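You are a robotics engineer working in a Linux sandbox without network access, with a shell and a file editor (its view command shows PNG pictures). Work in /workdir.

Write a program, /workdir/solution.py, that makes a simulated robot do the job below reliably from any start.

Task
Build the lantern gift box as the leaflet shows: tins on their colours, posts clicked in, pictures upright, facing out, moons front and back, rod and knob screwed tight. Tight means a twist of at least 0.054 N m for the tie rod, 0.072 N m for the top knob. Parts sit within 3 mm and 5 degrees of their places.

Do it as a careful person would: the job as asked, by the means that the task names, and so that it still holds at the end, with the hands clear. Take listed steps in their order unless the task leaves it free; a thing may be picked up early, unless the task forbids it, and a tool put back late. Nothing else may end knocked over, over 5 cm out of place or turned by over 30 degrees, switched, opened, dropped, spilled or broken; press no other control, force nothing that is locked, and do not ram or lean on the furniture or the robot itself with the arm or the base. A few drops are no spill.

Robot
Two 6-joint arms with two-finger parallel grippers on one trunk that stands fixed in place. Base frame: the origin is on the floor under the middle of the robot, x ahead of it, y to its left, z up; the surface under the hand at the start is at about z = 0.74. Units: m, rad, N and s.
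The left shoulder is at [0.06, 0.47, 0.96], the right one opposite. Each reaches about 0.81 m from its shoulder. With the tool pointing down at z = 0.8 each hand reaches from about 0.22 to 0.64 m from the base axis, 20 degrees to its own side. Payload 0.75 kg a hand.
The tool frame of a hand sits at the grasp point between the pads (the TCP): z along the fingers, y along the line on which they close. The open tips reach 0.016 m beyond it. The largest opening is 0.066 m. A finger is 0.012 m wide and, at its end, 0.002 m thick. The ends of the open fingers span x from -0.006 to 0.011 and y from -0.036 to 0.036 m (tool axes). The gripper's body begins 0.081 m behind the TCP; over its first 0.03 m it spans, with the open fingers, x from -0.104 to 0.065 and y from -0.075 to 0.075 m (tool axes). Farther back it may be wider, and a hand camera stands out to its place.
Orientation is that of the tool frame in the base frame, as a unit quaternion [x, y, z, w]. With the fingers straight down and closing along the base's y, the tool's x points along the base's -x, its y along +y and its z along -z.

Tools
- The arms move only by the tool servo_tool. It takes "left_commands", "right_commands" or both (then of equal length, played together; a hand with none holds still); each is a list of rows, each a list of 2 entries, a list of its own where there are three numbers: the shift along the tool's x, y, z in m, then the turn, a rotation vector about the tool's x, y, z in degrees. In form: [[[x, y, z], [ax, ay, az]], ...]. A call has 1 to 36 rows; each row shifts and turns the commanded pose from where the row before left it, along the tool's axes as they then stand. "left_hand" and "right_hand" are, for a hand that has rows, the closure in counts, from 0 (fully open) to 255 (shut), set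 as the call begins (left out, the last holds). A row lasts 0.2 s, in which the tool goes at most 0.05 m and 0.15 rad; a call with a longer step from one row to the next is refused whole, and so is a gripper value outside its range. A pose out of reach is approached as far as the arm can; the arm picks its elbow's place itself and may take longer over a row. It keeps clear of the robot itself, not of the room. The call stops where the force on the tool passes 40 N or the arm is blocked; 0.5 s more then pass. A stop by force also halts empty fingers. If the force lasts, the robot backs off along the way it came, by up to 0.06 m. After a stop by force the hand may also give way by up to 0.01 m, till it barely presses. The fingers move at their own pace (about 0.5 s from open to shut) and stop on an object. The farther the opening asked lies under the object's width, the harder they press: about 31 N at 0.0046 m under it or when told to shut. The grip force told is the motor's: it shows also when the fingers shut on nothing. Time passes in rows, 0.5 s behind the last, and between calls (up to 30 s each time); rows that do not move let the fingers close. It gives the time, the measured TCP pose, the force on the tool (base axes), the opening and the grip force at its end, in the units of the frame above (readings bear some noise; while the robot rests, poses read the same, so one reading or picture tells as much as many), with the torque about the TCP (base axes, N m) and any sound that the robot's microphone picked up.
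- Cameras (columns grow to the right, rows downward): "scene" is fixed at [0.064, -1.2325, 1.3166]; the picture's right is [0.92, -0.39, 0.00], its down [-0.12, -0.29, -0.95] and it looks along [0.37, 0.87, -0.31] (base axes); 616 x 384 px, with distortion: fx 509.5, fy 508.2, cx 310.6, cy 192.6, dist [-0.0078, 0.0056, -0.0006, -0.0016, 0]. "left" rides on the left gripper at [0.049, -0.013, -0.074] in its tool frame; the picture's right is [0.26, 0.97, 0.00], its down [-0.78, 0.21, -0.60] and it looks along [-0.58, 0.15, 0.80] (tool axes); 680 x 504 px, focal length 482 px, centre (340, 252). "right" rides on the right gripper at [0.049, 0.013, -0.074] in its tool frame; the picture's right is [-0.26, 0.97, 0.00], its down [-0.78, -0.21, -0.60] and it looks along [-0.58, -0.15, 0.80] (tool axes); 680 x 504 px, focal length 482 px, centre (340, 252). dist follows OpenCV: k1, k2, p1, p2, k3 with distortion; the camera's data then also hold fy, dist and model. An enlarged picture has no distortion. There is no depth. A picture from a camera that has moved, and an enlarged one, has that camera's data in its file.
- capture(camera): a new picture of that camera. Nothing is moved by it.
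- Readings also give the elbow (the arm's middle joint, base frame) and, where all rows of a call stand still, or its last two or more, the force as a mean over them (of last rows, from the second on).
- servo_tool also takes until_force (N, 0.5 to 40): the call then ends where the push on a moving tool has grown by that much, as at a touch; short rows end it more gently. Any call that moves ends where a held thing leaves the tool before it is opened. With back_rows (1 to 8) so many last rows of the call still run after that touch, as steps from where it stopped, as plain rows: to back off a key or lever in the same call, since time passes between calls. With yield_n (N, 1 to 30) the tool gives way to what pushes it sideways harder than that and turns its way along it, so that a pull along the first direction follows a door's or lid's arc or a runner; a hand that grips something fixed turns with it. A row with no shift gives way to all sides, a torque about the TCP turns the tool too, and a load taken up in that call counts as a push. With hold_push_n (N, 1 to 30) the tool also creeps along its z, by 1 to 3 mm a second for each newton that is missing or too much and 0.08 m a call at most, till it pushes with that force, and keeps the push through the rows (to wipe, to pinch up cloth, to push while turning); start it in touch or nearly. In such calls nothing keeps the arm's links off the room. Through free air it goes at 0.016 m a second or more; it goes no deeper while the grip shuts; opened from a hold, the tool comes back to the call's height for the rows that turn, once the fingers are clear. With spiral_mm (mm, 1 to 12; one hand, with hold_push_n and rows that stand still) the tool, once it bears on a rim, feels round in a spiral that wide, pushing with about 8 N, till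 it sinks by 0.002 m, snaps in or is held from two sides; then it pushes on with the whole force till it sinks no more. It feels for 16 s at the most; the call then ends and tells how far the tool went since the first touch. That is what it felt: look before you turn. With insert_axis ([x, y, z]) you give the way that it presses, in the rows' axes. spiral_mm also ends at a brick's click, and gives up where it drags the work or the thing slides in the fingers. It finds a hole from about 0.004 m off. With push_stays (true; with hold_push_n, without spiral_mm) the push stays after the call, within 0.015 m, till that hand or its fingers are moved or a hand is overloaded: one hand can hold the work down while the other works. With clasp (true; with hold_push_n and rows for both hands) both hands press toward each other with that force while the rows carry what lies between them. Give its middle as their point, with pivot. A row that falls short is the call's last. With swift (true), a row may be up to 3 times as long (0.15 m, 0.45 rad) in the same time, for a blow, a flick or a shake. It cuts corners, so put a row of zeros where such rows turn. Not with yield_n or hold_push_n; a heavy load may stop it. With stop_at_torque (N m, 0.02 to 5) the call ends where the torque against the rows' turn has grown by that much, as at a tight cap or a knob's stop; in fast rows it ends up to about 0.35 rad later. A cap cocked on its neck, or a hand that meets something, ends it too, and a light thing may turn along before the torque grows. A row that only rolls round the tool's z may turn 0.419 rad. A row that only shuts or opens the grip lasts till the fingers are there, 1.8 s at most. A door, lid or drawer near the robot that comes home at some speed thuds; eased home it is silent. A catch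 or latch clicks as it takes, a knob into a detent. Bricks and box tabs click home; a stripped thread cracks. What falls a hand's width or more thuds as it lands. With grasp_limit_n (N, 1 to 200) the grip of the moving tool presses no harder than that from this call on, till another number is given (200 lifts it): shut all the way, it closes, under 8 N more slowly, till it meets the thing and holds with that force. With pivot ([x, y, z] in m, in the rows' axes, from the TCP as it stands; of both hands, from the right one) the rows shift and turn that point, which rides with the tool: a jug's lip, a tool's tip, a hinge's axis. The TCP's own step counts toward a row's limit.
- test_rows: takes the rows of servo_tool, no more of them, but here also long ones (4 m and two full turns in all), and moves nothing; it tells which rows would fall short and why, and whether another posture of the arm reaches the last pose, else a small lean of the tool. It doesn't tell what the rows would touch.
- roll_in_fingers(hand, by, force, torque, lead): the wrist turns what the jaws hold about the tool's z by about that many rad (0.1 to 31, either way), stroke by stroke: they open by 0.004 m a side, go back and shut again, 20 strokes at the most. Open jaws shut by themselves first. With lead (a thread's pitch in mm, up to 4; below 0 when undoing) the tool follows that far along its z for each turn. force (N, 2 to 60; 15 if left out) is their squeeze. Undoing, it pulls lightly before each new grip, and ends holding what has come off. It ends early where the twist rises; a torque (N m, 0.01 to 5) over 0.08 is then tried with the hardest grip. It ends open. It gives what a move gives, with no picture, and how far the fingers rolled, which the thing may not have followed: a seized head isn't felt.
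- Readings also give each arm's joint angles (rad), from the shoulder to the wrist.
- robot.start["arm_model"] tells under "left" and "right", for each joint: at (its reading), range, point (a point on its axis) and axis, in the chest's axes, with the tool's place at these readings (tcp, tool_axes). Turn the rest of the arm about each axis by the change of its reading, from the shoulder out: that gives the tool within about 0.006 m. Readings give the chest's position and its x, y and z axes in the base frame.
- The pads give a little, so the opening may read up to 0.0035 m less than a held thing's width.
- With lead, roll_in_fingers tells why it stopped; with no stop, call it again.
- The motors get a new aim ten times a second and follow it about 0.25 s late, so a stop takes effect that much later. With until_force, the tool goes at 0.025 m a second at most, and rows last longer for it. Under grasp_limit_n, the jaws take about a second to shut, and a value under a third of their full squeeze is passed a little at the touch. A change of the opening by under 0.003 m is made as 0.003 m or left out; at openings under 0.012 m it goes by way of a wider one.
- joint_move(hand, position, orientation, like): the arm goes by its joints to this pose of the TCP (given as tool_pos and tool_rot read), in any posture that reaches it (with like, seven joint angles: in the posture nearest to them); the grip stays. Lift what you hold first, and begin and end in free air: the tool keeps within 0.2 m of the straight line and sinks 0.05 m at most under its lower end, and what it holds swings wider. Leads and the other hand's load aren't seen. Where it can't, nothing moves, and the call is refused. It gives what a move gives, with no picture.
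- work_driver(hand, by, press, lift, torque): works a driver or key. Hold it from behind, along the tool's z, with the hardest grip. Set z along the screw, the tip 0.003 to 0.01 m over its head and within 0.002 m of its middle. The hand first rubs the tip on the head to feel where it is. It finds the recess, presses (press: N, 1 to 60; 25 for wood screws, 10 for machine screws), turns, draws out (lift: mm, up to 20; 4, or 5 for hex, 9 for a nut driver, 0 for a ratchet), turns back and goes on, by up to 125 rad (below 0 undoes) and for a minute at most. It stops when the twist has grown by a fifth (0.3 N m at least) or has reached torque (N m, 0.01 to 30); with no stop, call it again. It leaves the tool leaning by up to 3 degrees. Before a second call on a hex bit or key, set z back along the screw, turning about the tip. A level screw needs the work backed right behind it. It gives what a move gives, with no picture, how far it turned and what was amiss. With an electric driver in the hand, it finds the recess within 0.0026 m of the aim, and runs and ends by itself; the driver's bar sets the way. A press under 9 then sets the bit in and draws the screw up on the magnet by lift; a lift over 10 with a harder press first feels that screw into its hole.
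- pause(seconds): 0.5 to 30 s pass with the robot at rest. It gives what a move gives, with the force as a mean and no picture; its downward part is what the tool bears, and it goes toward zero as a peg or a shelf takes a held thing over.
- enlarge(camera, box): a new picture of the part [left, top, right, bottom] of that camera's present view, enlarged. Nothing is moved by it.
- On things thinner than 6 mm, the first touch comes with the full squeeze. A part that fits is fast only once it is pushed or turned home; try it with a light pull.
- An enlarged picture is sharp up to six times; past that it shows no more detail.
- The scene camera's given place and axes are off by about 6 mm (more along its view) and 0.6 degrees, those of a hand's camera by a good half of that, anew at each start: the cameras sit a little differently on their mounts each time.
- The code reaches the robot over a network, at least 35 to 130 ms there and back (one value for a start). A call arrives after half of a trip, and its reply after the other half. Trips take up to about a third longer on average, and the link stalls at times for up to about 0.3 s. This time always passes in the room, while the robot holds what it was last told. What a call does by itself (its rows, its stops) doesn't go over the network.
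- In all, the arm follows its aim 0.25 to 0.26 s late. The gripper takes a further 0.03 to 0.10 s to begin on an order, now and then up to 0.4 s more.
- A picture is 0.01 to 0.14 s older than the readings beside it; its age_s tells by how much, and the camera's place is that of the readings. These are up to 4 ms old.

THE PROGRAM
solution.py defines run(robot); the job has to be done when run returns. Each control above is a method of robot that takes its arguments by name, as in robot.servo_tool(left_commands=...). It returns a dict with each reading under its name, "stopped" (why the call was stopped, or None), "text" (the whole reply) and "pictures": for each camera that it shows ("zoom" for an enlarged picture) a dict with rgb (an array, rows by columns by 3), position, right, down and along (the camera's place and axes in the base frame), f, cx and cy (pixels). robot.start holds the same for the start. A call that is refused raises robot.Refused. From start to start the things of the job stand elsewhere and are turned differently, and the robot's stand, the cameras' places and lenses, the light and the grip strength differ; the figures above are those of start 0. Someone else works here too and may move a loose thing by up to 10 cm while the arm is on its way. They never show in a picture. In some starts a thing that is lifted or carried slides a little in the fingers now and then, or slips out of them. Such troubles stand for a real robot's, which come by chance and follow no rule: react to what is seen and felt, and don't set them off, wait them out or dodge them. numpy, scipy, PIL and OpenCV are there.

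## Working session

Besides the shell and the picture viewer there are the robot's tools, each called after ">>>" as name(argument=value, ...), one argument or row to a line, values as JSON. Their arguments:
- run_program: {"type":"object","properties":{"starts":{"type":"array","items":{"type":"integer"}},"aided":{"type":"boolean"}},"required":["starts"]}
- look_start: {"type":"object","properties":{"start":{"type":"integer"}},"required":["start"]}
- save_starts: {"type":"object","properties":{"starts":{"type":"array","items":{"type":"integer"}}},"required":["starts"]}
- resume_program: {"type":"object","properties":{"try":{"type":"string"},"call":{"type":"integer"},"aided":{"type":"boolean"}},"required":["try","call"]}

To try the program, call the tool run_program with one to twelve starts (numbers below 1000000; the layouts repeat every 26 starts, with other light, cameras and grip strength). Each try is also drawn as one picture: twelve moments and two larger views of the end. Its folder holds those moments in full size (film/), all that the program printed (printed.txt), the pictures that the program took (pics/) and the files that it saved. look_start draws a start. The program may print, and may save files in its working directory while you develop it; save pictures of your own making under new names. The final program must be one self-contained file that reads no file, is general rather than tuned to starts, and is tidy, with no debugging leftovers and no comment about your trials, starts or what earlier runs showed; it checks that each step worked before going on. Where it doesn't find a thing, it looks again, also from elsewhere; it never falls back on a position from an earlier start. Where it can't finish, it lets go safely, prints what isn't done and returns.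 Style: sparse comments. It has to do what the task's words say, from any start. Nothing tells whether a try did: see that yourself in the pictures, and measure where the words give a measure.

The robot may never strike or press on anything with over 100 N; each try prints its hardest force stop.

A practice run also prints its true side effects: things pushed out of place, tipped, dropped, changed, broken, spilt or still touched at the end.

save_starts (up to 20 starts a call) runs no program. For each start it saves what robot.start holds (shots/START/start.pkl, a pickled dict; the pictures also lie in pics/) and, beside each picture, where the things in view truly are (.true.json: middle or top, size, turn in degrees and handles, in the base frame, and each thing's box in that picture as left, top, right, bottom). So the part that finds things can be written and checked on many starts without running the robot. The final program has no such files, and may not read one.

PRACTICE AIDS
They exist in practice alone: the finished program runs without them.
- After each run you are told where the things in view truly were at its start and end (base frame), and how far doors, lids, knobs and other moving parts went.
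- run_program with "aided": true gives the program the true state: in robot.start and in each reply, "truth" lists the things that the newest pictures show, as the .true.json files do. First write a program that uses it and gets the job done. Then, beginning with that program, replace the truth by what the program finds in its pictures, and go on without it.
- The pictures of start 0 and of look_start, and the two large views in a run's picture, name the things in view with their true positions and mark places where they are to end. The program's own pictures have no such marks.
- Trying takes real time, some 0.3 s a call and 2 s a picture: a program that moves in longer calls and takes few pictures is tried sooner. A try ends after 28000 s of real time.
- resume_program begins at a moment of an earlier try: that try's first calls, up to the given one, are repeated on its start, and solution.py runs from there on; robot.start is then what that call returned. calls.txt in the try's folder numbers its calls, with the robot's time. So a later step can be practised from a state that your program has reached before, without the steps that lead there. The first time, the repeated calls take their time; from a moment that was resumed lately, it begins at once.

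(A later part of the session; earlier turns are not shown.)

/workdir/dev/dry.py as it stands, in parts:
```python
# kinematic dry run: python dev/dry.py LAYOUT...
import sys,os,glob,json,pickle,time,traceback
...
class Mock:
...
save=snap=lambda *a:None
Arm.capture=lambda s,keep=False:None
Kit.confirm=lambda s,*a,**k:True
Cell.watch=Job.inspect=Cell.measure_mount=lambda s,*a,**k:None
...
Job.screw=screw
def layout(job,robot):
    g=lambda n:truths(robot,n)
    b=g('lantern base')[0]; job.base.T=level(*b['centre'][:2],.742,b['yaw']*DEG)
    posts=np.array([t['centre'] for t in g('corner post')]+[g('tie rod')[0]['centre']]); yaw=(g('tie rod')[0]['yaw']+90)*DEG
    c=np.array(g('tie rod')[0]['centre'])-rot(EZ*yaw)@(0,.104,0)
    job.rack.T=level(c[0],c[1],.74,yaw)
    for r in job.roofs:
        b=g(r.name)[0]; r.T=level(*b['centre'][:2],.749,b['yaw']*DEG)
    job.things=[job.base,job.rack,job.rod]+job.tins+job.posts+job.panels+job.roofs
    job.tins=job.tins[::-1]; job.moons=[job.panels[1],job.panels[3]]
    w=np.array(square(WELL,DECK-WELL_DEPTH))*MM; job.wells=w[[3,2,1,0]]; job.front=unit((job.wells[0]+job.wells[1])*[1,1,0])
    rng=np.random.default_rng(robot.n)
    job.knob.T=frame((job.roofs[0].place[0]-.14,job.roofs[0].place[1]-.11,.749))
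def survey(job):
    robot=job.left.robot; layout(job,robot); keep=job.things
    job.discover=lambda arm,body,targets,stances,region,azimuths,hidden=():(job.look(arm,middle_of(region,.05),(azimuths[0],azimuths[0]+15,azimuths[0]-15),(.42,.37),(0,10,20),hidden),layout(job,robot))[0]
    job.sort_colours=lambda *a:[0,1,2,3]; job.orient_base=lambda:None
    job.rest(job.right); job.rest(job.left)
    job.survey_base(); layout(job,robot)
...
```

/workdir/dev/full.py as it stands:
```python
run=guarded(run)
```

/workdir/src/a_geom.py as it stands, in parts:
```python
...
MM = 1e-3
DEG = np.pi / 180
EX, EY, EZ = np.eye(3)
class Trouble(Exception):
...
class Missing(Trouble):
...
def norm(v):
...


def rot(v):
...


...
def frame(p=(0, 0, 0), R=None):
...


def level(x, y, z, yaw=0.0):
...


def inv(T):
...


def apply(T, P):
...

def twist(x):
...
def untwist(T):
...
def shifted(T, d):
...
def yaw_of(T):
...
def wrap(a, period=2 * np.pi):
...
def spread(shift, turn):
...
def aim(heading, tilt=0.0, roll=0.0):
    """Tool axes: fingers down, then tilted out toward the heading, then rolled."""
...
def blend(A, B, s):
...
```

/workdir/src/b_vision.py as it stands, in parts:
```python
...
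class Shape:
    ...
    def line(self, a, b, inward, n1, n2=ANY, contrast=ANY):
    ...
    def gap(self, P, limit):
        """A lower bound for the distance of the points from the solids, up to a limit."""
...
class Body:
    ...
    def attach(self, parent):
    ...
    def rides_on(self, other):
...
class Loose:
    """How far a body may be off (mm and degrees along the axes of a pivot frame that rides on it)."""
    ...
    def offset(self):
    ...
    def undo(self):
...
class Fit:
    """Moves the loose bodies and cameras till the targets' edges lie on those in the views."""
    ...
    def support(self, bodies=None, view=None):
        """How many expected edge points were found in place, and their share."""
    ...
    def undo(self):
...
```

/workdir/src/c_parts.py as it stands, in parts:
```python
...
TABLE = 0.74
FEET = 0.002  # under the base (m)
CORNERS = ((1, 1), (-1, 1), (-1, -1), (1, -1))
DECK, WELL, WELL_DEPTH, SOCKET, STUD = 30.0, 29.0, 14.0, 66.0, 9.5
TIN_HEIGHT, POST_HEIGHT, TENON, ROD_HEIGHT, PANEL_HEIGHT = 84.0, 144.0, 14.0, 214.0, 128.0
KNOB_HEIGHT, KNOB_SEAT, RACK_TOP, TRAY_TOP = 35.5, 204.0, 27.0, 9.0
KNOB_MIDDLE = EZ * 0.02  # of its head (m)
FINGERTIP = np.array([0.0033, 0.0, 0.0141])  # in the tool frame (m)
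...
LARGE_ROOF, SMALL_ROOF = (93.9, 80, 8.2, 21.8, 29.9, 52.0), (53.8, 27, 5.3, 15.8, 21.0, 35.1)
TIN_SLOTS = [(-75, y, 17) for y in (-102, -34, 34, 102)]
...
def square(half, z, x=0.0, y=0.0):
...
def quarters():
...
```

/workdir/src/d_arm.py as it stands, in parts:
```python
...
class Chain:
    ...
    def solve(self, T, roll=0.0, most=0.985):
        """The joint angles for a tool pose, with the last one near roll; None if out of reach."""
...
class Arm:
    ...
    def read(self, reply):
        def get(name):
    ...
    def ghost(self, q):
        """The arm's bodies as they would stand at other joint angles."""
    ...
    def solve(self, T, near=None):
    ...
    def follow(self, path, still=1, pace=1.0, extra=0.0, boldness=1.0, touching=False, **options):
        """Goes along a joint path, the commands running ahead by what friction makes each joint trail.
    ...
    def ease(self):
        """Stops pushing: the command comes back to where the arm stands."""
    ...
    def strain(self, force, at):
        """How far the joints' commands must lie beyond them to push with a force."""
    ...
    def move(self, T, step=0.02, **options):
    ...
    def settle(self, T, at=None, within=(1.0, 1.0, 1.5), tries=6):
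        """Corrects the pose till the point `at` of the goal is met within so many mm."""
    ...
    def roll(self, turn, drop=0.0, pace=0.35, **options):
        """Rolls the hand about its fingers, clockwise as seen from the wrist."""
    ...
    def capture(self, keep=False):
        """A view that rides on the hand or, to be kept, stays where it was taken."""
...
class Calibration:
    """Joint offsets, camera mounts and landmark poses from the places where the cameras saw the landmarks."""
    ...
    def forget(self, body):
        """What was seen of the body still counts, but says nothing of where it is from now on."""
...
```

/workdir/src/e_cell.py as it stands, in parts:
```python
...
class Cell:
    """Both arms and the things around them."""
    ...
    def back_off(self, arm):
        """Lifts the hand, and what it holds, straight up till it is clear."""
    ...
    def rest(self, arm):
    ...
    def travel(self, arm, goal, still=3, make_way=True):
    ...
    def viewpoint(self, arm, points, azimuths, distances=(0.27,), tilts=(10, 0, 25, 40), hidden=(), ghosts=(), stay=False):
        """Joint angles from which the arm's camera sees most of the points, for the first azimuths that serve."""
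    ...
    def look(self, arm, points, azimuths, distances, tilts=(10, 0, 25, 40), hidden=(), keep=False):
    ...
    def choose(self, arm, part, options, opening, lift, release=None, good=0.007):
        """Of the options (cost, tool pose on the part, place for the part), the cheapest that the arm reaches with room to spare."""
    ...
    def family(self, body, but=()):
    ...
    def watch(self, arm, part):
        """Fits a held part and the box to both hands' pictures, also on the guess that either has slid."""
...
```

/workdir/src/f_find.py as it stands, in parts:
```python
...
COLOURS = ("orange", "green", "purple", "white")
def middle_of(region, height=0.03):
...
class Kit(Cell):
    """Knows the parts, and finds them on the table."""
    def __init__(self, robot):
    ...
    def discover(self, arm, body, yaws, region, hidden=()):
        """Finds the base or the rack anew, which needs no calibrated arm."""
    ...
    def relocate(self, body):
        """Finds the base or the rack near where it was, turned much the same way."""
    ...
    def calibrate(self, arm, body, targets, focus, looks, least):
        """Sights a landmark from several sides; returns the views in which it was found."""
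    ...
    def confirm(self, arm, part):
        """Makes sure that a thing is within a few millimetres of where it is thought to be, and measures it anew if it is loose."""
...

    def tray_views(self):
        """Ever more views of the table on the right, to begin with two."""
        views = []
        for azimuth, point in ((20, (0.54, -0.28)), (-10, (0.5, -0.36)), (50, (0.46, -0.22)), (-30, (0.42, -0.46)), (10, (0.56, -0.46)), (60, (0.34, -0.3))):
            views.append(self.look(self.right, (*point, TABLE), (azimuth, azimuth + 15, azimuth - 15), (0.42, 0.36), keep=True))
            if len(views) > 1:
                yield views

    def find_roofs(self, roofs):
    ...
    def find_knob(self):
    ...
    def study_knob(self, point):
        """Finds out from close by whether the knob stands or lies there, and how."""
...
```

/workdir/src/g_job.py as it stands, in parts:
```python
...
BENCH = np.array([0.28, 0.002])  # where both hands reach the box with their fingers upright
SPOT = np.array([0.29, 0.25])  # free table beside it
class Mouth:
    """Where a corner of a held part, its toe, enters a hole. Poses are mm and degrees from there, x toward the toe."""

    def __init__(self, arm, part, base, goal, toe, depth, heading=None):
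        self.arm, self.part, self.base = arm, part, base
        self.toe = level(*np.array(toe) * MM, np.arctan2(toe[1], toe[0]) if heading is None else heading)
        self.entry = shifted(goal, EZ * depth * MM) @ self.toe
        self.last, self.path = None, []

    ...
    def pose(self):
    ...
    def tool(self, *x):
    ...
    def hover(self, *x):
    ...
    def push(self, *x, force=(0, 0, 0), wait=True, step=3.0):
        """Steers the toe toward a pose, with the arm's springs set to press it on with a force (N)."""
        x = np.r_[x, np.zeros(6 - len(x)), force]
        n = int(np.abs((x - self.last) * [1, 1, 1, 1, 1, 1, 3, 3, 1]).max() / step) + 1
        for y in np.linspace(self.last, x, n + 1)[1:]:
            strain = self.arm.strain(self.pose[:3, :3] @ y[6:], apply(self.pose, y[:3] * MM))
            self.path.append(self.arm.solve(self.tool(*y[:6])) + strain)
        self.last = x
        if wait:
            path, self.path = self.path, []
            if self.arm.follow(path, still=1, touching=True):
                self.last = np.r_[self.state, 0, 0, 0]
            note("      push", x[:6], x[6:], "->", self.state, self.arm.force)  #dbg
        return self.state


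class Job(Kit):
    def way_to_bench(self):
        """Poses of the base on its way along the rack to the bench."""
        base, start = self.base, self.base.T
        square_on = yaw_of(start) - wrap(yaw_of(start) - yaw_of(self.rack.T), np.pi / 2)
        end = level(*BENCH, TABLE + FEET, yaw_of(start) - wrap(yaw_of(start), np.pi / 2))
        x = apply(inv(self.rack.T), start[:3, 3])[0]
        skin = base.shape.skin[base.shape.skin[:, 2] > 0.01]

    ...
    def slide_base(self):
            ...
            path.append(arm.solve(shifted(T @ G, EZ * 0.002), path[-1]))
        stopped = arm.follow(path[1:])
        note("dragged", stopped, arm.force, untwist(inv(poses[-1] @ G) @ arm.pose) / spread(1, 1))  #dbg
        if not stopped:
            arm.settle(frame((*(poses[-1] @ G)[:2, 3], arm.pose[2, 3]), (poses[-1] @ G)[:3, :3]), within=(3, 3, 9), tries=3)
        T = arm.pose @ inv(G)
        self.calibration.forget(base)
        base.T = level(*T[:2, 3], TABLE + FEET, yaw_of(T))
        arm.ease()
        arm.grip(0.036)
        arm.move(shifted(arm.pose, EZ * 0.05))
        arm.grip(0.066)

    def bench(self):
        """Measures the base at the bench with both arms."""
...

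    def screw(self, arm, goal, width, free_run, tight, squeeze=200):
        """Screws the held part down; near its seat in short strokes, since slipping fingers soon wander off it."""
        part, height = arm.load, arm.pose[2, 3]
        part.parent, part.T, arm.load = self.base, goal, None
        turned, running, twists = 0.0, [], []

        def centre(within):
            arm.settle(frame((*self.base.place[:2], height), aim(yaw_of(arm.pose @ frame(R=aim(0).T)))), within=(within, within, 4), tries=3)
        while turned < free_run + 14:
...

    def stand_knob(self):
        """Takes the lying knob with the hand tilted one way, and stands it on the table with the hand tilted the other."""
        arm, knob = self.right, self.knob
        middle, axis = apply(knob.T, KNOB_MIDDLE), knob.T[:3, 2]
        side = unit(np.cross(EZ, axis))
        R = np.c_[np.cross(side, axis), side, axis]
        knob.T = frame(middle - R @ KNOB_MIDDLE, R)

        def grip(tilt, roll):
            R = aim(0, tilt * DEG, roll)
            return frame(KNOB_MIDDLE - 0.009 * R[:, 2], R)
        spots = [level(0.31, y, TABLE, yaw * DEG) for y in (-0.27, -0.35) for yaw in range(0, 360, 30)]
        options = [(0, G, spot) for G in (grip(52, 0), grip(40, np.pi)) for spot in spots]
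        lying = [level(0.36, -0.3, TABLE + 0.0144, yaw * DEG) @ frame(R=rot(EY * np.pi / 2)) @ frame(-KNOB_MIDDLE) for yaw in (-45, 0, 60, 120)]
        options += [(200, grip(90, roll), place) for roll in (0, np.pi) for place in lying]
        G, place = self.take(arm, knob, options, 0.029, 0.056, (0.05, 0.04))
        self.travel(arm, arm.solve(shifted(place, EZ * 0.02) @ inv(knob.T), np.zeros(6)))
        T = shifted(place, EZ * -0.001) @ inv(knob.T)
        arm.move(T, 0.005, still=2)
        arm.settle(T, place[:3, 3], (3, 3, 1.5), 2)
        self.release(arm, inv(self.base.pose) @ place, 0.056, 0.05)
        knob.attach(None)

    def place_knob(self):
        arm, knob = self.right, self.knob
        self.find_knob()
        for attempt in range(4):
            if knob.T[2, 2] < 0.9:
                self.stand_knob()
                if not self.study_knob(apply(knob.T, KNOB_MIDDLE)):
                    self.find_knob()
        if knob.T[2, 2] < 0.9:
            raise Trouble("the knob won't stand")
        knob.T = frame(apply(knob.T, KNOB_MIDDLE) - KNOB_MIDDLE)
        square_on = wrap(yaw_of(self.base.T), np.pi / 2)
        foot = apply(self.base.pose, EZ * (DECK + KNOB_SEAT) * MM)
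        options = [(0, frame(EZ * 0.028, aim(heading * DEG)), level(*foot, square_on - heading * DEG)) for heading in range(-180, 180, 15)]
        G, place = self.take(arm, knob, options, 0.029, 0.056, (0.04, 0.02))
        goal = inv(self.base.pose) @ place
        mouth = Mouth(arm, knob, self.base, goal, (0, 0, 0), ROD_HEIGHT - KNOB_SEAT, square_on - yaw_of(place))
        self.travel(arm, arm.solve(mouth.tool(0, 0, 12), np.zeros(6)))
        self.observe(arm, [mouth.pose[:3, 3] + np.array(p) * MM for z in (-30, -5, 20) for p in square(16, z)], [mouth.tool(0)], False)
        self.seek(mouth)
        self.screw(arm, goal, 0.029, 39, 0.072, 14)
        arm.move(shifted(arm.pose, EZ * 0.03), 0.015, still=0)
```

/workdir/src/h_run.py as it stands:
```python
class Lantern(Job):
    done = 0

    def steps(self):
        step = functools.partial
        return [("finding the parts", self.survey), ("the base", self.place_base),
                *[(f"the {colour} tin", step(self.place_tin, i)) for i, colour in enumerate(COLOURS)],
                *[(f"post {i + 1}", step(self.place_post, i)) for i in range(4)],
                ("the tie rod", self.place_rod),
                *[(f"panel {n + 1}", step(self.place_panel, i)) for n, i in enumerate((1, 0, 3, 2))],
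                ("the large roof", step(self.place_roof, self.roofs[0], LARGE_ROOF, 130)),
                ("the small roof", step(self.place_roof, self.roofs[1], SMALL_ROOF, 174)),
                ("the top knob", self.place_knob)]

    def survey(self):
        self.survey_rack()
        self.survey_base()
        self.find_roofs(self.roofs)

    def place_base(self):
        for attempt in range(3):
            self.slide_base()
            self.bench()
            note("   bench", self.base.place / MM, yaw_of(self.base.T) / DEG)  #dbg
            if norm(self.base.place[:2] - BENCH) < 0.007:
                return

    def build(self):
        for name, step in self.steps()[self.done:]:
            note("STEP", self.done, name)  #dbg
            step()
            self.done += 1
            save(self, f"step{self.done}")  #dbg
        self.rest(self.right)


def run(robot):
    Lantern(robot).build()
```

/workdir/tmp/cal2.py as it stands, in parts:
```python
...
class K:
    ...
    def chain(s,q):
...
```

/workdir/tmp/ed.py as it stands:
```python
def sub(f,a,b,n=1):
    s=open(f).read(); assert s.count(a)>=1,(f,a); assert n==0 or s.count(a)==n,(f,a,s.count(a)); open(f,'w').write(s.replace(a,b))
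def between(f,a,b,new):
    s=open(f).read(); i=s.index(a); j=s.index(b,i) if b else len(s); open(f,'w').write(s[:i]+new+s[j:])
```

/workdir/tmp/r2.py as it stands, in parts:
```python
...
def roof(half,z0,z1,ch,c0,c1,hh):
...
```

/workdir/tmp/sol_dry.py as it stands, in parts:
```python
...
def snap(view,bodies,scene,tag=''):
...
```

```bash
cd /workdir && python - <<'E'
exec(open('tmp/ed.py').read())
f='src/g_job.py'
between(f,'class Job(Kit)','    def screw(','''def way_through(*stops):
    return [blend(a, b, s) for a, b in zip(stops, stops[1:])
            for s in np.linspace(0, 1, int(norm(untwist(inv(a) @ b) * [1, 1, 1, 0, 0, 0.15]) / 0.012) + 2)[1:]]


class Job(Kit):
    def slide(self, arms, body, holds, poses):
        """Drags a body over the table through these poses, by the best of the holds (cost, the fingertips' place, width)."""
        start, grips = body.T, []
        for arm, (cost, hold, width), tilt in itertools.product(arms, holds, (10, 20, 30, 36, 44)):
            R = hold[:3, :3] @ aim(0, tilt * DEG)
            G = frame(hold[:3, 3] - R @ FINGERTIP, R)
            path = [arm.chain.solve(T @ G, 0.0, 0.97) for T in [shifted(start, EZ * 0.04), start] + poses[::4] + poses[-1:]]
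            if arm.load is None and all(q is not None for q in path) and self.gap(arm, path[1], [body, *arm.mate.bodies], width + 0.02) > 0.002:
                grips.append((cost + tilt + 20 * np.abs(path)[:, 3].max() + 100 * arms.index(arm), arm, G, width, path[0]))
        if not grips:
            raise Trouble(f"the {body.name} is out of reach")
        _, arm, G, width, above = min(grips, key=lambda g: g[0])
        note("   hold", arm.side, G[:3, 3] / MM, G[:3, 2])  #dbg
        self.rest(arm.mate)
        arm.grip(width + 0.025)
        self.travel(arm, above)
        self.confirm(arm, body)
        arm.settle(shifted(start @ G, EZ * 0.026), within=(2, 2, 3))
        arm.move(start @ G, 0.005)
        arm.settle(start @ G, within=(2, 2, 1.5))
        arm.grip(0.0)
        note("pinch", arm.opening, arm.force)  #dbg
        if abs(arm.opening - width) > 0.008:
            raise Missing(body, "isn't between the fingers")
        path = [arm.q]
        for T in poses:
            path.append(arm.solve(shifted(T @ G, EZ * 0.002), path[-1]))
        self.calibration.forget(body)
        try:
            stopped = arm.follow(path[1:])
            note("dragged", stopped, arm.force, untwist(inv(poses[-1] @ G) @ arm.pose) / spread(1, 1))  #dbg
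            if not stopped:
                arm.settle(frame((*(poses[-1] @ G)[:2, 3], arm.pose[2, 3]), (poses[-1] @ G)[:3, :3]), within=(3, 3, 9), tries=3)
        finally:
            T = arm.pose @ inv(G)
            body.T = level(*T[:2, 3], start[2, 3], yaw_of(T))
        arm.ease()
        arm.grip(width + 0.02)
        arm.move(shifted(arm.pose, EZ * 0.05))
        arm.grip(0.066)

    def way_to_bench(self):
        """Poses of the base on its way along the rack to the bench."""
        base, start = self.base, self.base.T
        square_on = yaw_of(start) - wrap(yaw_of(start) - yaw_of(self.rack.T), np.pi / 2)
        end = level(*BENCH, TABLE + FEET, yaw_of(start) - wrap(yaw_of(start), np.pi / 2))
        x = apply(inv(self.rack.T), start[:3, 3])[0]
        skin = base.shape.skin[base.shape.skin[:, 2] > 0.01]

        def lane(y):
            return [level(*apply(self.rack.T, (at, y, 0))[:2], TABLE + FEET, square_on) for at in (x - 0.02, min(x - 0.03, -0.225))]

        def risk(poses):
            room = [min(b.shape.gap(apply(inv(b.pose) @ T, skin), 0.03) for b in self.things if not b.rides_on(base)) for T in poses]
            return np.sum(np.exp(-np.array(room) / 0.005) + 0.01)
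        return min([way_through(start, end)] + [way_through(start, *lane(y), end) for y in np.arange(-0.24, -0.3, -0.01)], key=risk)

    def place_base(self, within=0.007):
        """Slides the base to the bench, by the web between two wells or by something on it, and measures it there."""
        base, turns = self.base, [frame(R=R) for R in quarters()]
        for attempt in range(3):
            if norm(base.place[:2] - BENCH) < (0.007 if attempt else within):
                return
            holds = [(3 * side, A @ frame(np.array([side * WELL, 0, DECK - 9]) * MM), 0.017) for A in turns for side in (-1, 1)]
            holds += [(40 * (1 + (part.name == "tin")), part.T @ frame(EZ * (part.shape.skin[:, 2].max() - 0.02)) @ A, part.width)
                      for part in self.family(base, ("base", "panel")) for A in turns]
            self.slide([self.right, self.left], base, holds, self.way_to_bench())
            for arm in (self.right, self.left):
                if arm.load is None:
                    self.rest(arm.mate)
                    looks = [((-70 * arm.sign,), 0.28, (15,)), ((-130 * arm.sign, -120 * arm.sign), 0.28, (10,))]
                    self.calibrate(arm, base, self.family(base, ["panel"]), EZ * DECK * MM, looks, 1)
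            note("   bench", base.place / MM, yaw_of(base.T) / DEG)  #dbg

    def slide_rack(self, goal):
        """Slides the rack by the web between two of its empty holes."""
        webs = [(-y / 5, frame(np.array([TIN_SLOTS[0][0], y, RACK_TOP - 7]) * MM), 0.025) for y in (-68, 0, 68)]
        self.slide([self.left], self.rack, webs, way_through(self.rack.T, goal))
        self.relocate(self.rack)
        note("   rack at", self.rack.place / MM, yaw_of(self.rack.T) / DEG, "for", goal[:2, 3] / MM, yaw_of(goal) / DEG)  #dbg

    def bring_rack(self, panel, grips):
        """Draws the rack nearer and turns it a little, if the panel is beyond the arm's reach."""
        rack, arm = self.rack, self.left

        def stretch(T, panel):
            return min(arm.chain.stretch(shifted(T @ panel.slot @ G, EZ * 0.03)) for G in grips)
        for attempt in range(3):
            if panel.parent is not rack or stretch(rack.T, panel) < 0.972:
                return
            self.rack_home = rack.T if self.rack_home is None else self.rack_home
            shifts = sorted(itertools.product(range(0, -120, -5), range(0, 100, 5)), key=norm)
            goals = (level(*rack.place[:2] + np.array(shift) * MM, TABLE, 15 * DEG) for shift in shifts)
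            goal = next((T for T in goals if all(stretch(T, other) < 0.95 for other in self.panels if other.parent is rack)
                         and self.base.shape.gap(apply(inv(self.base.T) @ T, rack.shape.skin), 0.03) > 0.02), None)
            if goal is None:
                raise Trouble("the panels are out of reach")
            self.slide_rack(goal)

    def return_rack(self):
        for attempt in range(3):
            if self.rack_home is None or norm(untwist(inv(self.rack_home) @ self.rack.T) / spread(20, 12)) < 1:
                return
            self.slide_rack(self.rack_home)

    def grasp(self, arm, part, G, opening, axial=False):
        T = part.pose @ G
        back = (-T[:3, 2] if axial else EZ) * (apply(part.pose, part.shape.skin)[:, 2].max() - T[2, 3] + 0.026)
        arm.grip(opening)
        self.travel(arm, arm.solve(shifted(T, back), np.zeros(6)))
        self.confirm(arm, part)
        T = part.pose @ G
        arm.settle(shifted(T, back), within=(1.5, 1.5, 6), tries=3)
        arm.move(T, 0.01, still=2)
        arm.settle(T, within=(1.5, 1.5, 3), tries=3)
        before = arm.pose  #dbg
        arm.grip(0.0)
        note("   gripped", arm.opening / MM, untwist(inv(before) @ arm.pose) / spread(1, 1))  #dbg
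        if not 0.4 * part.width < arm.opening < part.width + 0.004:
            raise Missing(part, "isn't between the fingers")

    @staticmethod
    def shut_on(arm, pose, G):
        """The pose in the hand of a part that stood so, once the fingers have centred it."""
        return twist(untwist(inv(arm.pose) @ pose @ G) * [1, 0, 1, 0, 1, 0]) @ inv(G)

    def take(self, arm, part, options, opening, lifts, release=None, axial=False):
        """Picks a part up by the best of the options; gives the grip and the place that go with it."""
        G, place = self.choose(arm, part, options, opening, lifts, release)
        self.grasp(arm, part, G, opening, axial)
        part.origin, stocked = part.pose, part.parent is self.rack
        part.parent, part.T, arm.load = arm.hand, self.shut_on(arm, part.origin, G), part
        arm.move(shifted(arm.pose, EZ * lifts[0]), 0.01)
        if not stocked:
            self.back_off(arm)
        return G, place

    def hold(self, arm, part, options, opening, lifts, release=None):
        """Gets a part into the hand, with a grip that serves to build it in."""
        if arm.load is None:
            part.grip, place = self.take(arm, part, options, opening, lifts, release)
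            part.goal = inv(self.base.pose) @ place
        elif self.has_slid(part):
            self.regrip(arm, part)

    def has_slid(self, part):
        change = untwist(part.T @ part.grip)
        return norm(change[:3]) > 0.011 or norm(change[3:]) > {"rod": 2.5, "knob": 6}.get(part.name, 9) * DEG

    def mind(self, arm, part):
        self.watch(arm, part)
        if self.has_slid(part):
            raise Trouble(f"the {part.name} has slid in the fingers")

    def regrip(self, arm, part):
        """Stands the part on the table, where the loosened fingers keep it upright while they go over to its grip."""
        held, G, opening = inv(part.T), part.grip, part.width + 0.011
        spots = [level(*SPOT + [0, y], TABLE, yaw * DEG) for y in (-0.03, 0.03) for yaw in range(-180, 180, 30)] if arm is self.left else [part.origin]
        spot = max(spots, key=lambda S: self.ease_of(arm, [S @ blend(held, G, s) for s in (0, 0.5, 1)], opening=opening))
        note("   spot", spot[:3, 3], yaw_of(spot) / DEG)  #dbg
        self.travel(arm, arm.solve(shifted(spot, EZ * 0.035) @ held, np.zeros(6)))
        arm.grip(0.0, 10)
        arm.move(shifted(spot, -EZ * 0.001) @ held, 0.005, still=2)
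        note("   stood", untwist(inv(spot) @ part.pose) / spread(1, 1), arm.force)  #dbg
        spot = level(*part.place[:2], spot[2, 3], yaw_of(part.pose))
        arm.ease()
        if part.name in ("post", "rod"):
            arm.grip(0.0, 4)
        else:
            arm.grip(opening)
        arm.move(spot @ G, 0.01, still=2)
        arm.settle(spot @ G, within=(1.5, 1.5, 2), tries=3)
        part.T = self.shut_on(arm, spot, G)
        arm.grip(0.0)
        arm.move(shifted(arm.pose, EZ * 0.03), 0.01)

    def release(self, arm, part, opening, lift):
        arm.ease()
        arm.load = None
        part.parent, part.T = self.base, part.goal
        arm.grip(opening)
        arm.move(shifted(arm.pose, EZ * lift), 0.015, still=0)
        if not self.seated(arm.mate, part):
            raise Missing(part, "isn't in its place")

    def observe(self, arm, points, poses, stay=True):
        """Puts the other hand's camera where it sees the points and stays out of the way of these poses."""
        closing = np.arctan2(poses[0][1, 1], poses[0][0, 1]) / DEG
        azimuths = sorted(range(20, 170, 10), key=lambda a: abs(wrap(arm.sign * a - closing, 180)) + 0.6 * abs(a - 90))
        ghosts = [body for T in poses for body in arm.ghost(arm.solve(T, np.zeros(6)))]
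        if arm.mate.opening < 0.05:
            arm.mate.grip(0.066)
        self.travel(arm.mate, self.viewpoint(arm.mate, points, arm.sign * np.array(azimuths), (0.27, 0.32, 0.38), (15, 25, 5),
                                             (arm.load,), ghosts, stay and not self.stray), still=4)

    def ease_of(self, arm, poses, ignore=(), opening=None):
        """Room and comfort of the arm at these poses; higher is better."""
        joints = [arm.chain.solve(T, 0.0, 0.98) for T in poses]
        if any(q is None for q in joints):
            return -np.inf
        return min(self.gap(arm, q, [*ignore, *arm.mate.bodies], opening, 0.01, False) / MM
                   - abs(q[3]) - 3 * arm.chain.stretch(T) - 4 * max(0, 0.7 - q[4]) for q, T in zip(joints, poses))

    def lead_in(self, arm, part, depth, toes, lean, dip):
        """Dips a leaning part's lowest corner into its hole, draws it against the wall, and rights it there."""
        mouth = max((Mouth(arm, part, self.base, toe, depth) for toe in toes),
                    key=lambda m: self.ease_of(arm, [m.tool(-4.5, 0, 32, 0, lean), m.tool(0, 0, 0, 0, lean)], [self.base]))
        note("   lean toward", mouth.pose[:3, 0])  #dbg
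        hole = apply(self.base.pose @ part.goal, EZ * depth * MM)
        points = [hole + EZ * z + 0.008 * np.array([a, b, 0]) for a, b in CORNERS for z in (0.002, 0.025, 0.05)]
        self.travel(arm, arm.solve(mouth.tool(-4.5, 0, 32, 0, lean), np.zeros(6)))
        self.observe(arm, points, [mouth.tool(5, 0, -3, 0, lean), mouth.tool(0, 0, -depth), arm.pose])
        for attempt in range(4):
            self.mind(arm, part)
            mouth.hover(-4.5, 0, 5, 0, lean)
            mouth.push(-4.5, 0, -dip, 0, lean)
            mouth.push(0, 0, -dip - 0.5, 0, lean, wait=False)
            for push in (1.2, 2.2, 3.2):
                if mouth.push(0, 0, -dip - 0.5, 0, lean, force=(push, 0, -1.5))[0] > -1.5:
                    break
            if norm(mouth.state[:2]) < 7:
                mouth.push(0, 0, -dip - 1, 0, 0.7 * lean, force=(1.5, 0, -3.5), wait=False)
                mouth.push(0, 0, -dip - 2, force=(1.5, 0, -3.5), wait=False)
                for sway in ((0, -2), (2, 0), (-2, 0), (0, 2), (0, -3.5)):
                    state = mouth.push(0, 0, -8, *sway, force=(0.8, 0, -3))
                    if norm(state[:2]) > 7:
                        break
                    if state[2] < -5:
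                        return mouth
            mouth.withdraw(20)
        raise Trouble(f"the {part.name} doesn't go in")

    def place_tin(self, i):
        arm, tin = self.left, self.tins[i]
        if tin.parent is self.base:
            return
        grips = [(tilt - 2 * depth, frame(EZ * (TIN_HEIGHT - depth) * MM, aim(heading * DEG, tilt * DEG)))
                 for heading in (-60, -30, 0, 30) for tilt in (5, 15, 25) for depth in (12, 22)]
        places = [self.base.pose @ level(*self.wells[i], k * np.pi / 4) for k in range(8)]
        self.hold(arm, tin, [(*grip, place) for grip in grips for place in places], 0.056, (0.04, 0.1), 0.05)
        mouth = self.lead_in(arm, tin, WELL_DEPTH, [rot(EZ * k * np.pi / 4) @ (20, 0, 0) for k in range(8)], 10, 4)
        mouth.push(0, 0, -WELL_DEPTH, force=(0, 0, -2))
        self.watch(arm, tin)
        note("   seen", mouth.state)  #dbg
        if norm(mouth.state[:2]) > 3.5 or mouth.state[2] > 3 - WELL_DEPTH:
            raise Trouble("a tin doesn't sink into its well")
        self.release(arm, tin, 0.05, 0.06)

    def place_post(self, i):
        arm, post = self.left, self.posts[i]
        if post.parent is not self.base:
            sockets = [np.array(corner) * MM for corner in square(SOCKET, DECK - TENON)]
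            socket = max((p for p in sockets if all(norm(other.T[:3, 3] - p) > 0.01 for other in self.posts[:i])),
                         key=lambda p: apply(self.base.pose, p) @ [0.2, 1, 0])
            grips = [(tilt + h / 3, frame(EZ * h * MM, aim(heading * DEG, tilt * DEG)))
                     for heading in (-90, 0, 90) for tilt in (0, 5, 12, 20, 28) for h in (90, 110, 125)]
            places = [self.base.pose @ level(*socket, k * np.pi / 2) for k in range(4)]
            self.hold(arm, post, [(*grip, place) for grip in grips for place in places], 0.034, (0.045, 0.08))
            mouth = self.lead_in(arm, post, TENON, square(5.9, 0), 15, 2.4)
            arm.snapped = False
            for force in (8, 13, 18, 23, 28):
                if mouth.push(0, 0, -TENON, force=(0, 0, -force))[2] < -TENON - 4 or arm.snapped:
                    break
            note("   snapped", arm.snapped, force, mouth.state)  #dbg
            post.fast = arm.snapped
            if not post.fast:
                self.watch(arm, post)
                if norm(mouth.state[:2]) > 3 or mouth.state[2] > -7:
                    raise Trouble("a post doesn't sink into its socket")
            self.release(arm, post, 0.034, 0.17 - post.grip[2, 3])
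        if not post.fast:
            self.press_home(arm, post)

    def press_home(self, arm, post):
        """Presses on a post's top with the shut fingers till it clicks."""
        top, R = apply(post.pose, EZ * POST_HEIGHT * MM), (post.pose @ post.grip)[:3, :3]
        T = frame(top - R @ FINGERTIP, R)
        self.travel(arm, arm.solve(shifted(T, EZ * 0.02), np.zeros(6)))
        arm.grip(0.0)
        arm.settle(shifted(T, EZ * 0.008), top + EZ * 0.008, (1, 1, 3), 4)
        arm.snapped = False
        arm.follow(arm.line(T, 0.003), touching=True)
        for force in (8, 14, 20, 26, 32):
            if arm.snapped or arm.follow([arm.solve(T) + arm.strain(-force * EZ, top)], touching=True):
                break
        note("   pressed", arm.snapped, force, arm.force, untwist(inv(T) @ arm.pose) / spread(1, 1))  #dbg
        arm.ease()
        arm.move(shifted(arm.pose, EZ * 0.025), 0.015, still=0)
        post.fast = arm.snapped
        if not post.fast:
            raise Trouble("a post doesn't click")

    def seek(self, mouth):
        """Rubs a held nut over the end of its screw till it drops on."""
        arm, part = mouth.arm, mouth.part
        for attempt in range(6):
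            self.mind(arm, part)
            mouth.hover(0, 0, 3)
            mouth.push(0, 0, 0, wait=False)
            depth = mouth.push(0, 0, -0.5, force=(0, 0, -2))[2]
            for n, x in enumerate((0, 0.8, 1.6, 0, -0.8, -1.6)):
                if depth > -1.3:
                    depth = mouth.push(x, 2.5 * (-1) ** n, -1, force=(0, 0.7 * (-1) ** n, -2), step=1.5)[2]
            mouth.push(0, 0, -2.5, force=(0, 0, -2))
            self.mind(arm, part)
            note("   seen", mouth.state)  #dbg
            if -7 < mouth.state[2] < -1.5 and norm(mouth.state[:2]) < 1.2:
                part.parent, part.T, arm.load = self.base, part.goal, None
                return
            mouth.withdraw(8)
        raise Trouble(f"the {part.name} doesn't find its thread")

''')
sub(f,'''    def __init__(self, arm, part, base, goal, toe, depth, heading=None):''','''    def __init__(self, arm, part, base, toe, depth, heading=None):''')
sub(f,'''shifted(goal, EZ * depth * MM) @ self.toe''','''shifted(part.goal, EZ * depth * MM) @ self.toe''')
sub(f,'''        return self.state


def way''','''        return self.state

    def withdraw(self, height):
        self.arm.ease()
        self.arm.move(shifted(self.arm.pose, EZ * (height - min(self.state[2], 0)) * MM), 0.004, still=3)


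def way''')
between(f,'    def screw(','    def stand_knob(','''    def screw(self, arm, part, free_run, tight, squeeze=200):
        """Screws a part down; near its seat in short strokes, since slipping fingers soon wander off it."""
        height, twists = (part.pose @ part.grip)[2, 3] + 0.006, []

        def centre(within):
            arm.settle(frame((*self.base.place[:2], height), aim(yaw_of(arm.pose @ frame(R=aim(0).T)))), within=(within, within, 4), tries=3)
        while len(twists) < 32:
            turn, before = min(2.7 - arm.wound, max(0.45, free_run - part.turned)), arm.wound
            if turn > 0.5:
                if arm.roll(turn, turn / (2 * np.pi) * MM, 0.2, stop_at_torque=0.04):
                    free_run = min(free_run, part.turned + 6)
                else:
                    part.drags.append(arm.torque[2])
            else:
                arm.roll(turn, 0.0, 0.06)
                twists.append(arm.torque[2] - np.median(part.drags or [0.1]))
            part.turned += arm.wound - before
            note("   turned", round(part.turned, 2), arm.torque[2], arm.opening, np.array(twists[-1:]))  #dbg
            arm.grip(part.width + 0.02)
            if len(twists) > 3 and np.mean(twists[-4:]) > 0.8 * tight and sorted(twists)[-2] > 1.3 * tight:
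                break
            if arm.wound > 2.1:
                centre(3)
                arm.roll(-2.7 - arm.wound)
            centre(1.3)
            arm.grip(0.0, squeeze)
            if arm.opening < 0.4 * part.width:
                raise Missing(part, "isn't between the fingers")
            arm.follow([arm.q + arm.strain(-4 * EZ, arm.pose[:3, 3])], touching=True, still=0)
        else:
            arm.grip(part.width + 0.02)
            if np.mean(twists[-12:]) < 0.7 * tight:
                raise Trouble(f"the {part.name} doesn't get tight")
        arm.move(shifted(arm.pose, EZ * (part.shape.skin[:, 2].max() + 0.025 - part.grip[2, 3])), 0.015, still=0)
        if not self.seated(arm.mate, part):
            raise Missing(part, "isn't in its place")

    def place_rod(self):
        arm, rod = self.left, self.rod
        if rod.parent is self.base:
            self.grasp(arm, rod, rod.grip, 0.034)
        else:
            square_on, foot = wrap(yaw_of(self.base.T), np.pi / 2), apply(self.base.pose, EZ * DECK * MM)
            options = [(h / 3, frame(EZ * h * MM, aim(heading * DEG)), level(*foot, square_on - heading * DEG))
                       for heading in range(-180, 180, 15) for h in (150, 170, 190)]
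            self.hold(arm, rod, options, 0.034, (0.035, 0.08))
            mouth = Mouth(arm, rod, self.base, (0, 0, 0), STUD, square_on - yaw_of(self.base.pose @ rod.goal))
            self.travel(arm, arm.solve(mouth.tool(0, 0, 75), np.zeros(6)))
            self.observe(arm, [mouth.pose[:3, 3] + np.array(p) * MM for z in (2, 20, 40) for p in square(4, z)], [mouth.tool(0)])
            self.mind(arm, rod)
            mouth.hover(0, 0, 14)
            self.seek(mouth)
        self.screw(arm, rod, 35, 0.054)

    @staticmethod
    def edge_grip(offset, tilt, depth):
        """On a panel's top edge, the hand tilted in the panel's plane."""
        return frame(np.array([0, offset, PANEL_HEIGHT - depth]) * MM, aim(-np.pi / 2, tilt * DEG))

    def find_grooves(self, mouth, tip):
        """One low corner of the panel finds its groove first, then the other."""
        mouth.hover(-2, 0, 4, 0, tip)
        mouth.push(-2, 0, 0, 0, tip, wait=False)
        if not any(mouth.push(-2, y, -2, 0, tip, force=(0, 0.25 * y, -2), step=1.5)[2] < -2.5 for y in (0, 2.5, -2.5)):
            return False
        if not any(mouth.push(0.5, y, -7, 0, tip, force=(1.2, 0.2 * y, -1.5), step=1.5)[0] > -2 for y in (0, 2.5, -2.5)):
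            return False
        for yaw in (0, 1.5, -1.5, 2.5, -2.5):
            state = mouth.push(0.5, 0, -9, 0, 0.5, yaw, force=(1.0, 0, -2), step=1.0)
            if state[2] + 2.1 * state[4] < -3:
                break
        self.watch(mouth.arm, mouth.part)
        x, y, z, _, tip, yaw = mouth.state
        note("   seen", mouth.state)  #dbg
        return max(z, z + 2.1 * tip) < -2 and max(abs(x), abs(y), abs(y - 2.1 * yaw)) < 5

    def slot_panel(self, arm, panel):
        depth, tip = POST_HEIGHT - TENON, 3.0
        mouth = max((Mouth(arm, panel, self.base, (0, y, 0), depth) for y in (-60.4, 60.4)),
                    key=lambda m: self.ease_of(arm, [m.tool(-2, 0, 24, 0, tip)]))
        self.travel(arm, arm.solve(mouth.tool(-2, 0, 24, 0, tip), np.zeros(6)))
        points = [apply(mouth.pose, np.array([x, y, z]) * MM) for x in (5, -10, -110, -126) for y in (-4, 4) for z in (2, 40)]
        self.observe(arm, points, [mouth.tool(0, 0, 10), mouth.tool(0, 0, -depth)], False)
        for attempt in range(4):
            self.mind(arm, panel)
            if self.find_grooves(mouth, tip):
                break
            mouth.withdraw(12)
        else:
            raise Trouble("a panel doesn't find its grooves")
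        mouth.push(0, 0, -20, force=(0, 0, -1.5), step=5)
        for z in (-45, -70, -95, -115, 5 - depth):
            arm.move(mouth.tool(0, 0, z), 0.006)
            note("      slide", mouth.state, arm.force)  #dbg
        self.watch(arm, panel)
        note("   seen", mouth.state)  #dbg
        if mouth.state[2] > 10 - depth or norm(mouth.state[:2]) > 8:
            raise Trouble("a panel sticks in its grooves")
        self.release(arm, panel, 0.02, 0.045)

    def place_panel(self, i):
        arm, panel = self.left, self.panels[i]
        if panel.parent is self.base:
            return
        if arm.load is None:
            sides = [frame(R=R) @ frame(np.array([-SOCKET, 0, DECK]) * MM) for R in quarters()]
            sides = [T for T in sides if (abs(T[:3, 0] @ self.front) > 0.5) == (panel in self.moons)
                     and not any(other.parent is self.base and np.allclose(other.T, T) for other in self.panels)]
            panel.goal = min(sides, key=lambda T: apply(self.base.pose @ T, (0, 0, 0)) @ [-1, 1, 0])
            place = self.base.pose @ panel.goal
            grips = [(depth, self.edge_grip(offset, tilt, depth)) for offset in (-15, 0, 15) for tilt in (-35, -25, 25, 35, 45, 52) for depth in (9, 16)]
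            panel.grip = max(grips, key=lambda g: 0.25 * g[0] + self.ease_of(arm, [shifted(place @ g[1], EZ * h) for h in (0.003, 0.157)], [panel], 0.012))[1]
            note("   side", place[:3, 3], panel.grip[:3, 3] / MM, panel.grip[:3, 2])  #dbg
            options = [((offset == 0) * 5 - depth, self.edge_grip(offset, tilt, depth), None) for offset in (0, 20, 40) for tilt in (25, 35, 45) for depth in (9, 16)]
            self.bring_rack(panel, [G for _, G, _ in options])
            self.take(arm, panel, options, 0.04, (0.028, 0), axial=True)
        if self.has_slid(panel):
            self.regrip(arm, panel)
        self.slot_panel(arm, panel)

    def place_roof(self, roof, size, rest):
        """Threads a roof over the rod, down to what it rests on, so many mm above the deck."""
        arm, depth, (_, _, eave, _, foot, _) = self.right, ROD_HEIGHT - rest, size
        if roof.parent is self.base:
            return
        if arm.load is None and roof.grip is None:
            self.find_roofs([roof])
        goal, opening, turns = frame(EZ * (DECK + rest - eave) * MM), roof.width + 0.02, [frame(R=R) for R in quarters()]
        options = [(tilt, A @ frame(EZ * (foot + 17) * MM, aim(0, tilt * DEG)), self.base.pose @ goal @ B)
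                   for A in turns for B in turns for tilt in range(5, 35, 5)]
        self.hold(arm, roof, options, opening, (0.06, (depth + 25) * MM))
        mouth = Mouth(arm, roof, self.base, (0, 0, eave), depth, 0.0)
        self.travel(arm, arm.solve(mouth.tool(0, 0, eave + 16), np.zeros(6)))
        points = [self.base.place + np.array(p) * MM for z in (DECK + 70, DECK + 135, DECK + ROD_HEIGHT + 20) for p in square(80, z)]
        self.observe(arm, points, [mouth.tool(0, 0, 20), mouth.tool(0, 0, -depth)], False)
        cross = np.array([(0, 0), (1, 0), (0, 1), (-1, 0), (0, -1)])
        for attempt in range(4):
            self.mind(arm, roof)
            mouth.hover(0, 0, 4)
            if (any(mouth.push(x, y, -5, force=(0.2 * x, 0.2 * y, -1))[2] < -3 for x, y in 3 * cross)
                    and any(mouth.push(x, y, -22, force=(0.2 * x, 0.2 * y, -1.5))[2] < -18 for x, y in 1.5 * cross)):
                break
            mouth.withdraw(10)
        else:
            raise Trouble(f"the {roof.name} doesn't go over the rod")
        rim = eave - depth
        for z in np.linspace(-22, rim + 6, int(depth / 25) + 1)[1:]:
            arm.move(mouth.tool(0, 0, z), 0.006)
            note("      slide", mouth.state, arm.force)  #dbg
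        for attempt in range(3):
            self.watch(arm, roof)
            mouth.last = np.r_[mouth.state, 0, 0, 0]
            if any(mouth.push(0, 0, rim - 3, 0, 0, yaw, force=(0, 0, -1.5), step=1.5)[2] < rim - 2 for yaw in (0, 1, -1, 2, -2, 3, -3)):
                mouth.push(0, 0, -depth, force=(0, 0, -3))
            self.watch(arm, roof)
            note("   seen", mouth.state)  #dbg
            if mouth.state[2] < 2.5 - depth:
                break
            arm.ease()
            arm.move(shifted(arm.pose, EZ * 0.005), 0.004, still=2)
        else:
            raise Trouble(f"the {roof.name} doesn't settle")
        self.release(arm, roof, opening, (depth - foot + 30) * MM)

''')
sub(f,'''options, 0.029, 0.056, (0.05, 0.04))''','''options, 0.056, (0.05, 0.04))''')
sub(f,'''        self.release(arm, inv(self.base.pose) @ place, 0.056, 0.05)
        knob.attach(None)
''','''        arm.ease()
        knob.parent, knob.T, arm.load = None, place, None
        arm.grip(0.056)
        arm.move(shifted(arm.pose, EZ * 0.05), 0.015, still=0)
''')
between(f,'    def place_knob(',None,'''    def place_knob(self):
        arm, knob = self.right, self.knob
        if knob.parent is self.base:
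            self.grasp(arm, knob, knob.grip, 0.056)
        else:
            if knob not in self.things:
                self.find_knob()
            for attempt in range(4):
                if arm.load is None and knob.T[2, 2] < 0.9:
                    self.stand_knob()
                    if not self.study_knob(apply(knob.T, KNOB_MIDDLE)):
                        raise Missing(knob)
            if arm.load is None:
                if knob.T[2, 2] < 0.9:
                    raise Trouble("the knob won't stand")
                knob.T = frame(apply(knob.T, KNOB_MIDDLE) - KNOB_MIDDLE)
            square_on, foot = wrap(yaw_of(self.base.T), np.pi / 2), apply(self.base.pose, EZ * (DECK + KNOB_SEAT) * MM)
            options = [(0, frame(EZ * 0.028, aim(heading * DEG)), level(*foot, square_on - heading * DEG)) for heading in range(-180, 180, 15)]
            self.hold(arm, knob, options, 0.056, (0.04, 0.025))
            mouth = Mouth(arm, knob, self.base, (0, 0, 0), ROD_HEIGHT - KNOB_SEAT, square_on - yaw_of(self.base.pose @ knob.goal))
            self.travel(arm, arm.solve(mouth.tool(0, 0, 16), np.zeros(6)))
            self.observe(arm, [mouth.pose[:3, 3] + np.array(p) * MM for z in (-30, -5, 20) for p in square(16, z)], [mouth.tool(0)], False)
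            self.seek(mouth)
        self.screw(arm, knob, 39, 0.072, 14)
''')

f='src/f_find.py'
sub(f,'''    def tray_views(''','''    def seated(self, arm, part):
        """Whether the part shows in its place on the base."""
        view, box = arm.capture(), self.family(self.base, ("tin", "panel"))
        loose = [Loose(part, 1, 1), Loose(self.base, (2, 2, 0.5), (0.1, 0.1, 1))]
        fit = Fit([view], list({part, *box}), loose, self.scene, (8, 5, 3, 2))
        (hits, share), offset = fit.support([part]), loose[0].offset
        note("   seated", part.name, (hits, round(share, 2)), offset / spread(1, 1), loose[1].offset / spread(1, 1))  #dbg
        snap(view, list({part, *box}), self.scene, "seated")  #dbg
        fit.undo()
        return hits > 15 and share > 0.35 and norm(offset[:3]) < 0.003

    def glance(self, arm, part, turn=0):
        points = apply(part.pose, part.shape.skin[::max(1, len(part.shape.skin) // 40)])
        self.rest(arm.mate)
        azimuths = arm.heading(part.place) + turn + np.array([0, 20, -20, 40, -40, 60, -60])
        self.travel(arm, self.viewpoint(arm, points, azimuths, (0.26, 0.32), (15, 30, 5), [part]), still=4)

    def find_part(self, part):
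        """Looks for a part in its place on the base, in its slot, and on the table."""
        arm = self.left if part.slot is not None else self.right
        arm.grip(0.066)
        if part.goal is not None and norm((self.base.pose @ part.goal)[:2, 3] - part.place[:2]) < 0.04:
            part.parent, part.T = self.base, part.goal
            for turn in (-30, 30):
                self.glance(arm, part, turn)
                if self.seated(arm, part):
                    return
        if part.slot is not None:
            part.parent, part.T = self.rack, part.slot
            self.relocate(self.rack)
            self.glance(arm, part)
            self.confirm(arm, part)
        elif part is self.knob:
            self.find_knob()
        else:
            self.find_roofs([part])

    def tray_views(''')

open('src/h_run.py','w').write('''class Lantern(Job):
    done = 0

    def steps(self):
        step = functools.partial
        return [("finding the rack", self.survey_rack), ("finding the base", self.survey_base),
                ("finding the roofs", step(self.find_roofs, self.roofs)), ("the base", self.place_base),
                *[(f"the {colour} tin", step(self.place_tin, i)) for i, colour in enumerate(COLOURS)],
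                *[(f"post {i + 1}", step(self.place_post, i)) for i in range(4)],
                ("the tie rod", self.place_rod),
                *[(f"panel {n + 1}", step(self.place_panel, i)) for n, i in enumerate((1, 0, 3, 2))],
                ("the large roof", step(self.place_roof, self.roofs[0], LARGE_ROOF, 130)),
                ("the small roof", step(self.place_roof, self.roofs[1], SMALL_ROOF, 174)),
                ("the top knob", self.place_knob), ("putting the rack back", self.return_rack)]

    def recover(self):
        """Gets the hands clear and finds what has gone astray."""
        for arm in self.arms:
            arm.ease()
            if arm.load is None and arm.opening < 0.05:
                arm.grip(arm.opening + 0.016)
            self.back_off(arm)
        while self.astray:
            body = self.astray[-1]
            if body in (self.base, self.rack):
                self.relocate(body)
            else:
                self.find_part(body)
            self.astray.remove(body)

    def persist(self, step):
        """Tries a step till it works, looking from other places each time; gives the last trouble if it never does."""
        self.stray, self.astray, last = 0.0, [], None
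        for attempt in range(8):
            try:
                if attempt:
                    self.stray = self.dice.uniform(-18, 18) if attempt > 1 else 0.0
                    self.recover()
                if self.done > 3:
                    self.place_base(0.018)
                return step()
            except Trouble as trouble:
                last = trouble
                note("RETRY", trouble, [f"{f.name}:{f.lineno}" for f in __import__("traceback").extract_tb(trouble.__traceback__)][1:])  #dbg
                if isinstance(trouble, Missing) and trouble.body not in self.astray:
                    self.astray.append(trouble.body)
        return last

    def let_go(self, arm):
        """Puts what the hand holds back where it came from, and clears the hand."""
        self.astray = []
        self.recover()
        if arm.load is not None:
            part = arm.load
            T = (part.origin if part.slot is None else self.rack.pose @ part.slot) @ inv(part.T)
            self.travel(arm, arm.solve(shifted(T, EZ * 0.04), np.zeros(6)))
            arm.settle(shifted(T, EZ * 0.025), T[:3, 3], tries=3)
            arm.move(T, 0.004, still=2)
            part.attach(None)
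            arm.load = None
            self.recover()
        self.rest(arm)

    def build(self):
        steps = self.steps()
        while self.done < len(steps):
            note("STEP", self.done, steps[self.done][0])  #dbg
            trouble = self.persist(steps[self.done][1])
            if trouble:
                print(f"Stopped because {trouble}. Not done: {', '.join(name for name, _ in steps[self.done:])}.")
                break
            self.done += 1
            save(self, f"step{self.done}")  #dbg
        for arm in self.arms:
            try:
                self.let_go(arm)
            except Trouble as trouble:
                print(f"The {arm.side} hand isn't parked because {trouble}.")


def run(robot):
    Lantern(robot).build()
''')

f='dev/dry.py'
between(f,'Kit.confirm=','def layout','''Kit.confirm=Kit.seated=lambda s,*a,**k:True
Cell.watch=Cell.measure_mount=lambda s,*a,**k:None
Cell.sight=lambda s,*a,**k:True
Calibration.solve=lambda s:None
_grasp=Job.grasp
def grasp(s,arm,part,*a,**k):
    arm.robot.width=part.width-.0005
    return _grasp(s,arm,part,*a,**k)
Job.grasp=grasp
_slide=Job.slide
def slide(s,arms,body,*a):
    arms[0].robot.width=.017 if body is s.base else .025
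    return _slide(s,arms,body,*a)
Job.slide=slide
def screw(s,arm,part,*a):
    arm.grip(part.width+.02)
    arm.roll(-2.7-arm.wound); arm.roll(2.7-arm.wound)
    arm.move(shifted(arm.pose, EZ * (part.shape.skin[:, 2].max() + 0.025 - part.grip[2, 3])), 0.015, still=0)
Job.screw=screw
''')
between(f,'def survey(job)',None,'''def discover(job,arm,body,yaws,region,hidden=()):
    job.rest(arm.mate); m=middle_of(region,.05)
    job.look(arm,m,arm.heading(m)+np.array([0,15,-15,35,-35]),(.42,.37,.3),(0,10,20),[*hidden,*job.family(body)])
    if job.done<2: layout(job,job.left.robot)
Kit.discover=discover
def survey(job):
    layout(job,job.left.robot); job.rest(job.right)
Kit.survey_rack=survey
Kit.orient_base=lambda s:None
Kit.find_roofs=lambda s,r:next(s.tray_views())
Kit.find_knob=lambda s:s.things.append(s.knob)
if __name__=='__main__':
  for n in map(int,sys.argv[1:]):
    r=Mock(n); t=time.time(); job=Lantern(r); N=[]
    def note(*a):
        if a[0]=='RETRY' or (os.environ.get('V') and any(k in str(a[0]) for k in os.environ['V'].split(','))): print('  ',job.done,*a,flush=True)
    try: job.build(); print(n,'done',job.done,round(r.time),round(time.time()-t),flush=True)
    except Exception as e:
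        print(n,'FAIL',job.done,repr(e),[f'{f.name}:{f.lineno}' for f in traceback.extract_tb(e.__traceback__)][-5:],flush=True)
''')
E
python build.py dev/aided.py dev/full.py && (V=choose,hold,side,"rack at" python dev/dry.py 14 > tmp/d1.txt 2>&1 & python dev/dry.py 7 0 > tmp/d2.txt 2>&1; wait; cat tmp/d1.txt tmp/d2.txt | cut -c1-220)
```

```text
Stopped because [None, None]. Not done: finding the roofs, the base, the orange tin, the green tin, the purple tin, the white tin, post 1, post 2, post 3, post 4, the tie rod, panel 1, panel 2, panel 3, panel 4, the larg
14 done 2 44 2
Stopped because [None, None]. Not done: finding the roofs, the base, the orange tin, the green tin, the purple tin, the white tin, post 1, post 2, post 3, post 4, the tie rod, panel 1, panel 2, panel 3, panel 4, the larg
7 done 2 47 2
Stopped because [None, None]. Not done: finding the roofs, the base, the orange tin, the green tin, the purple tin, the white tin, post 1, post 2, post 3, post 4, the tie rod, panel 1, panel 2, panel 3, panel 4, the larg
0 done 2 44 2
```

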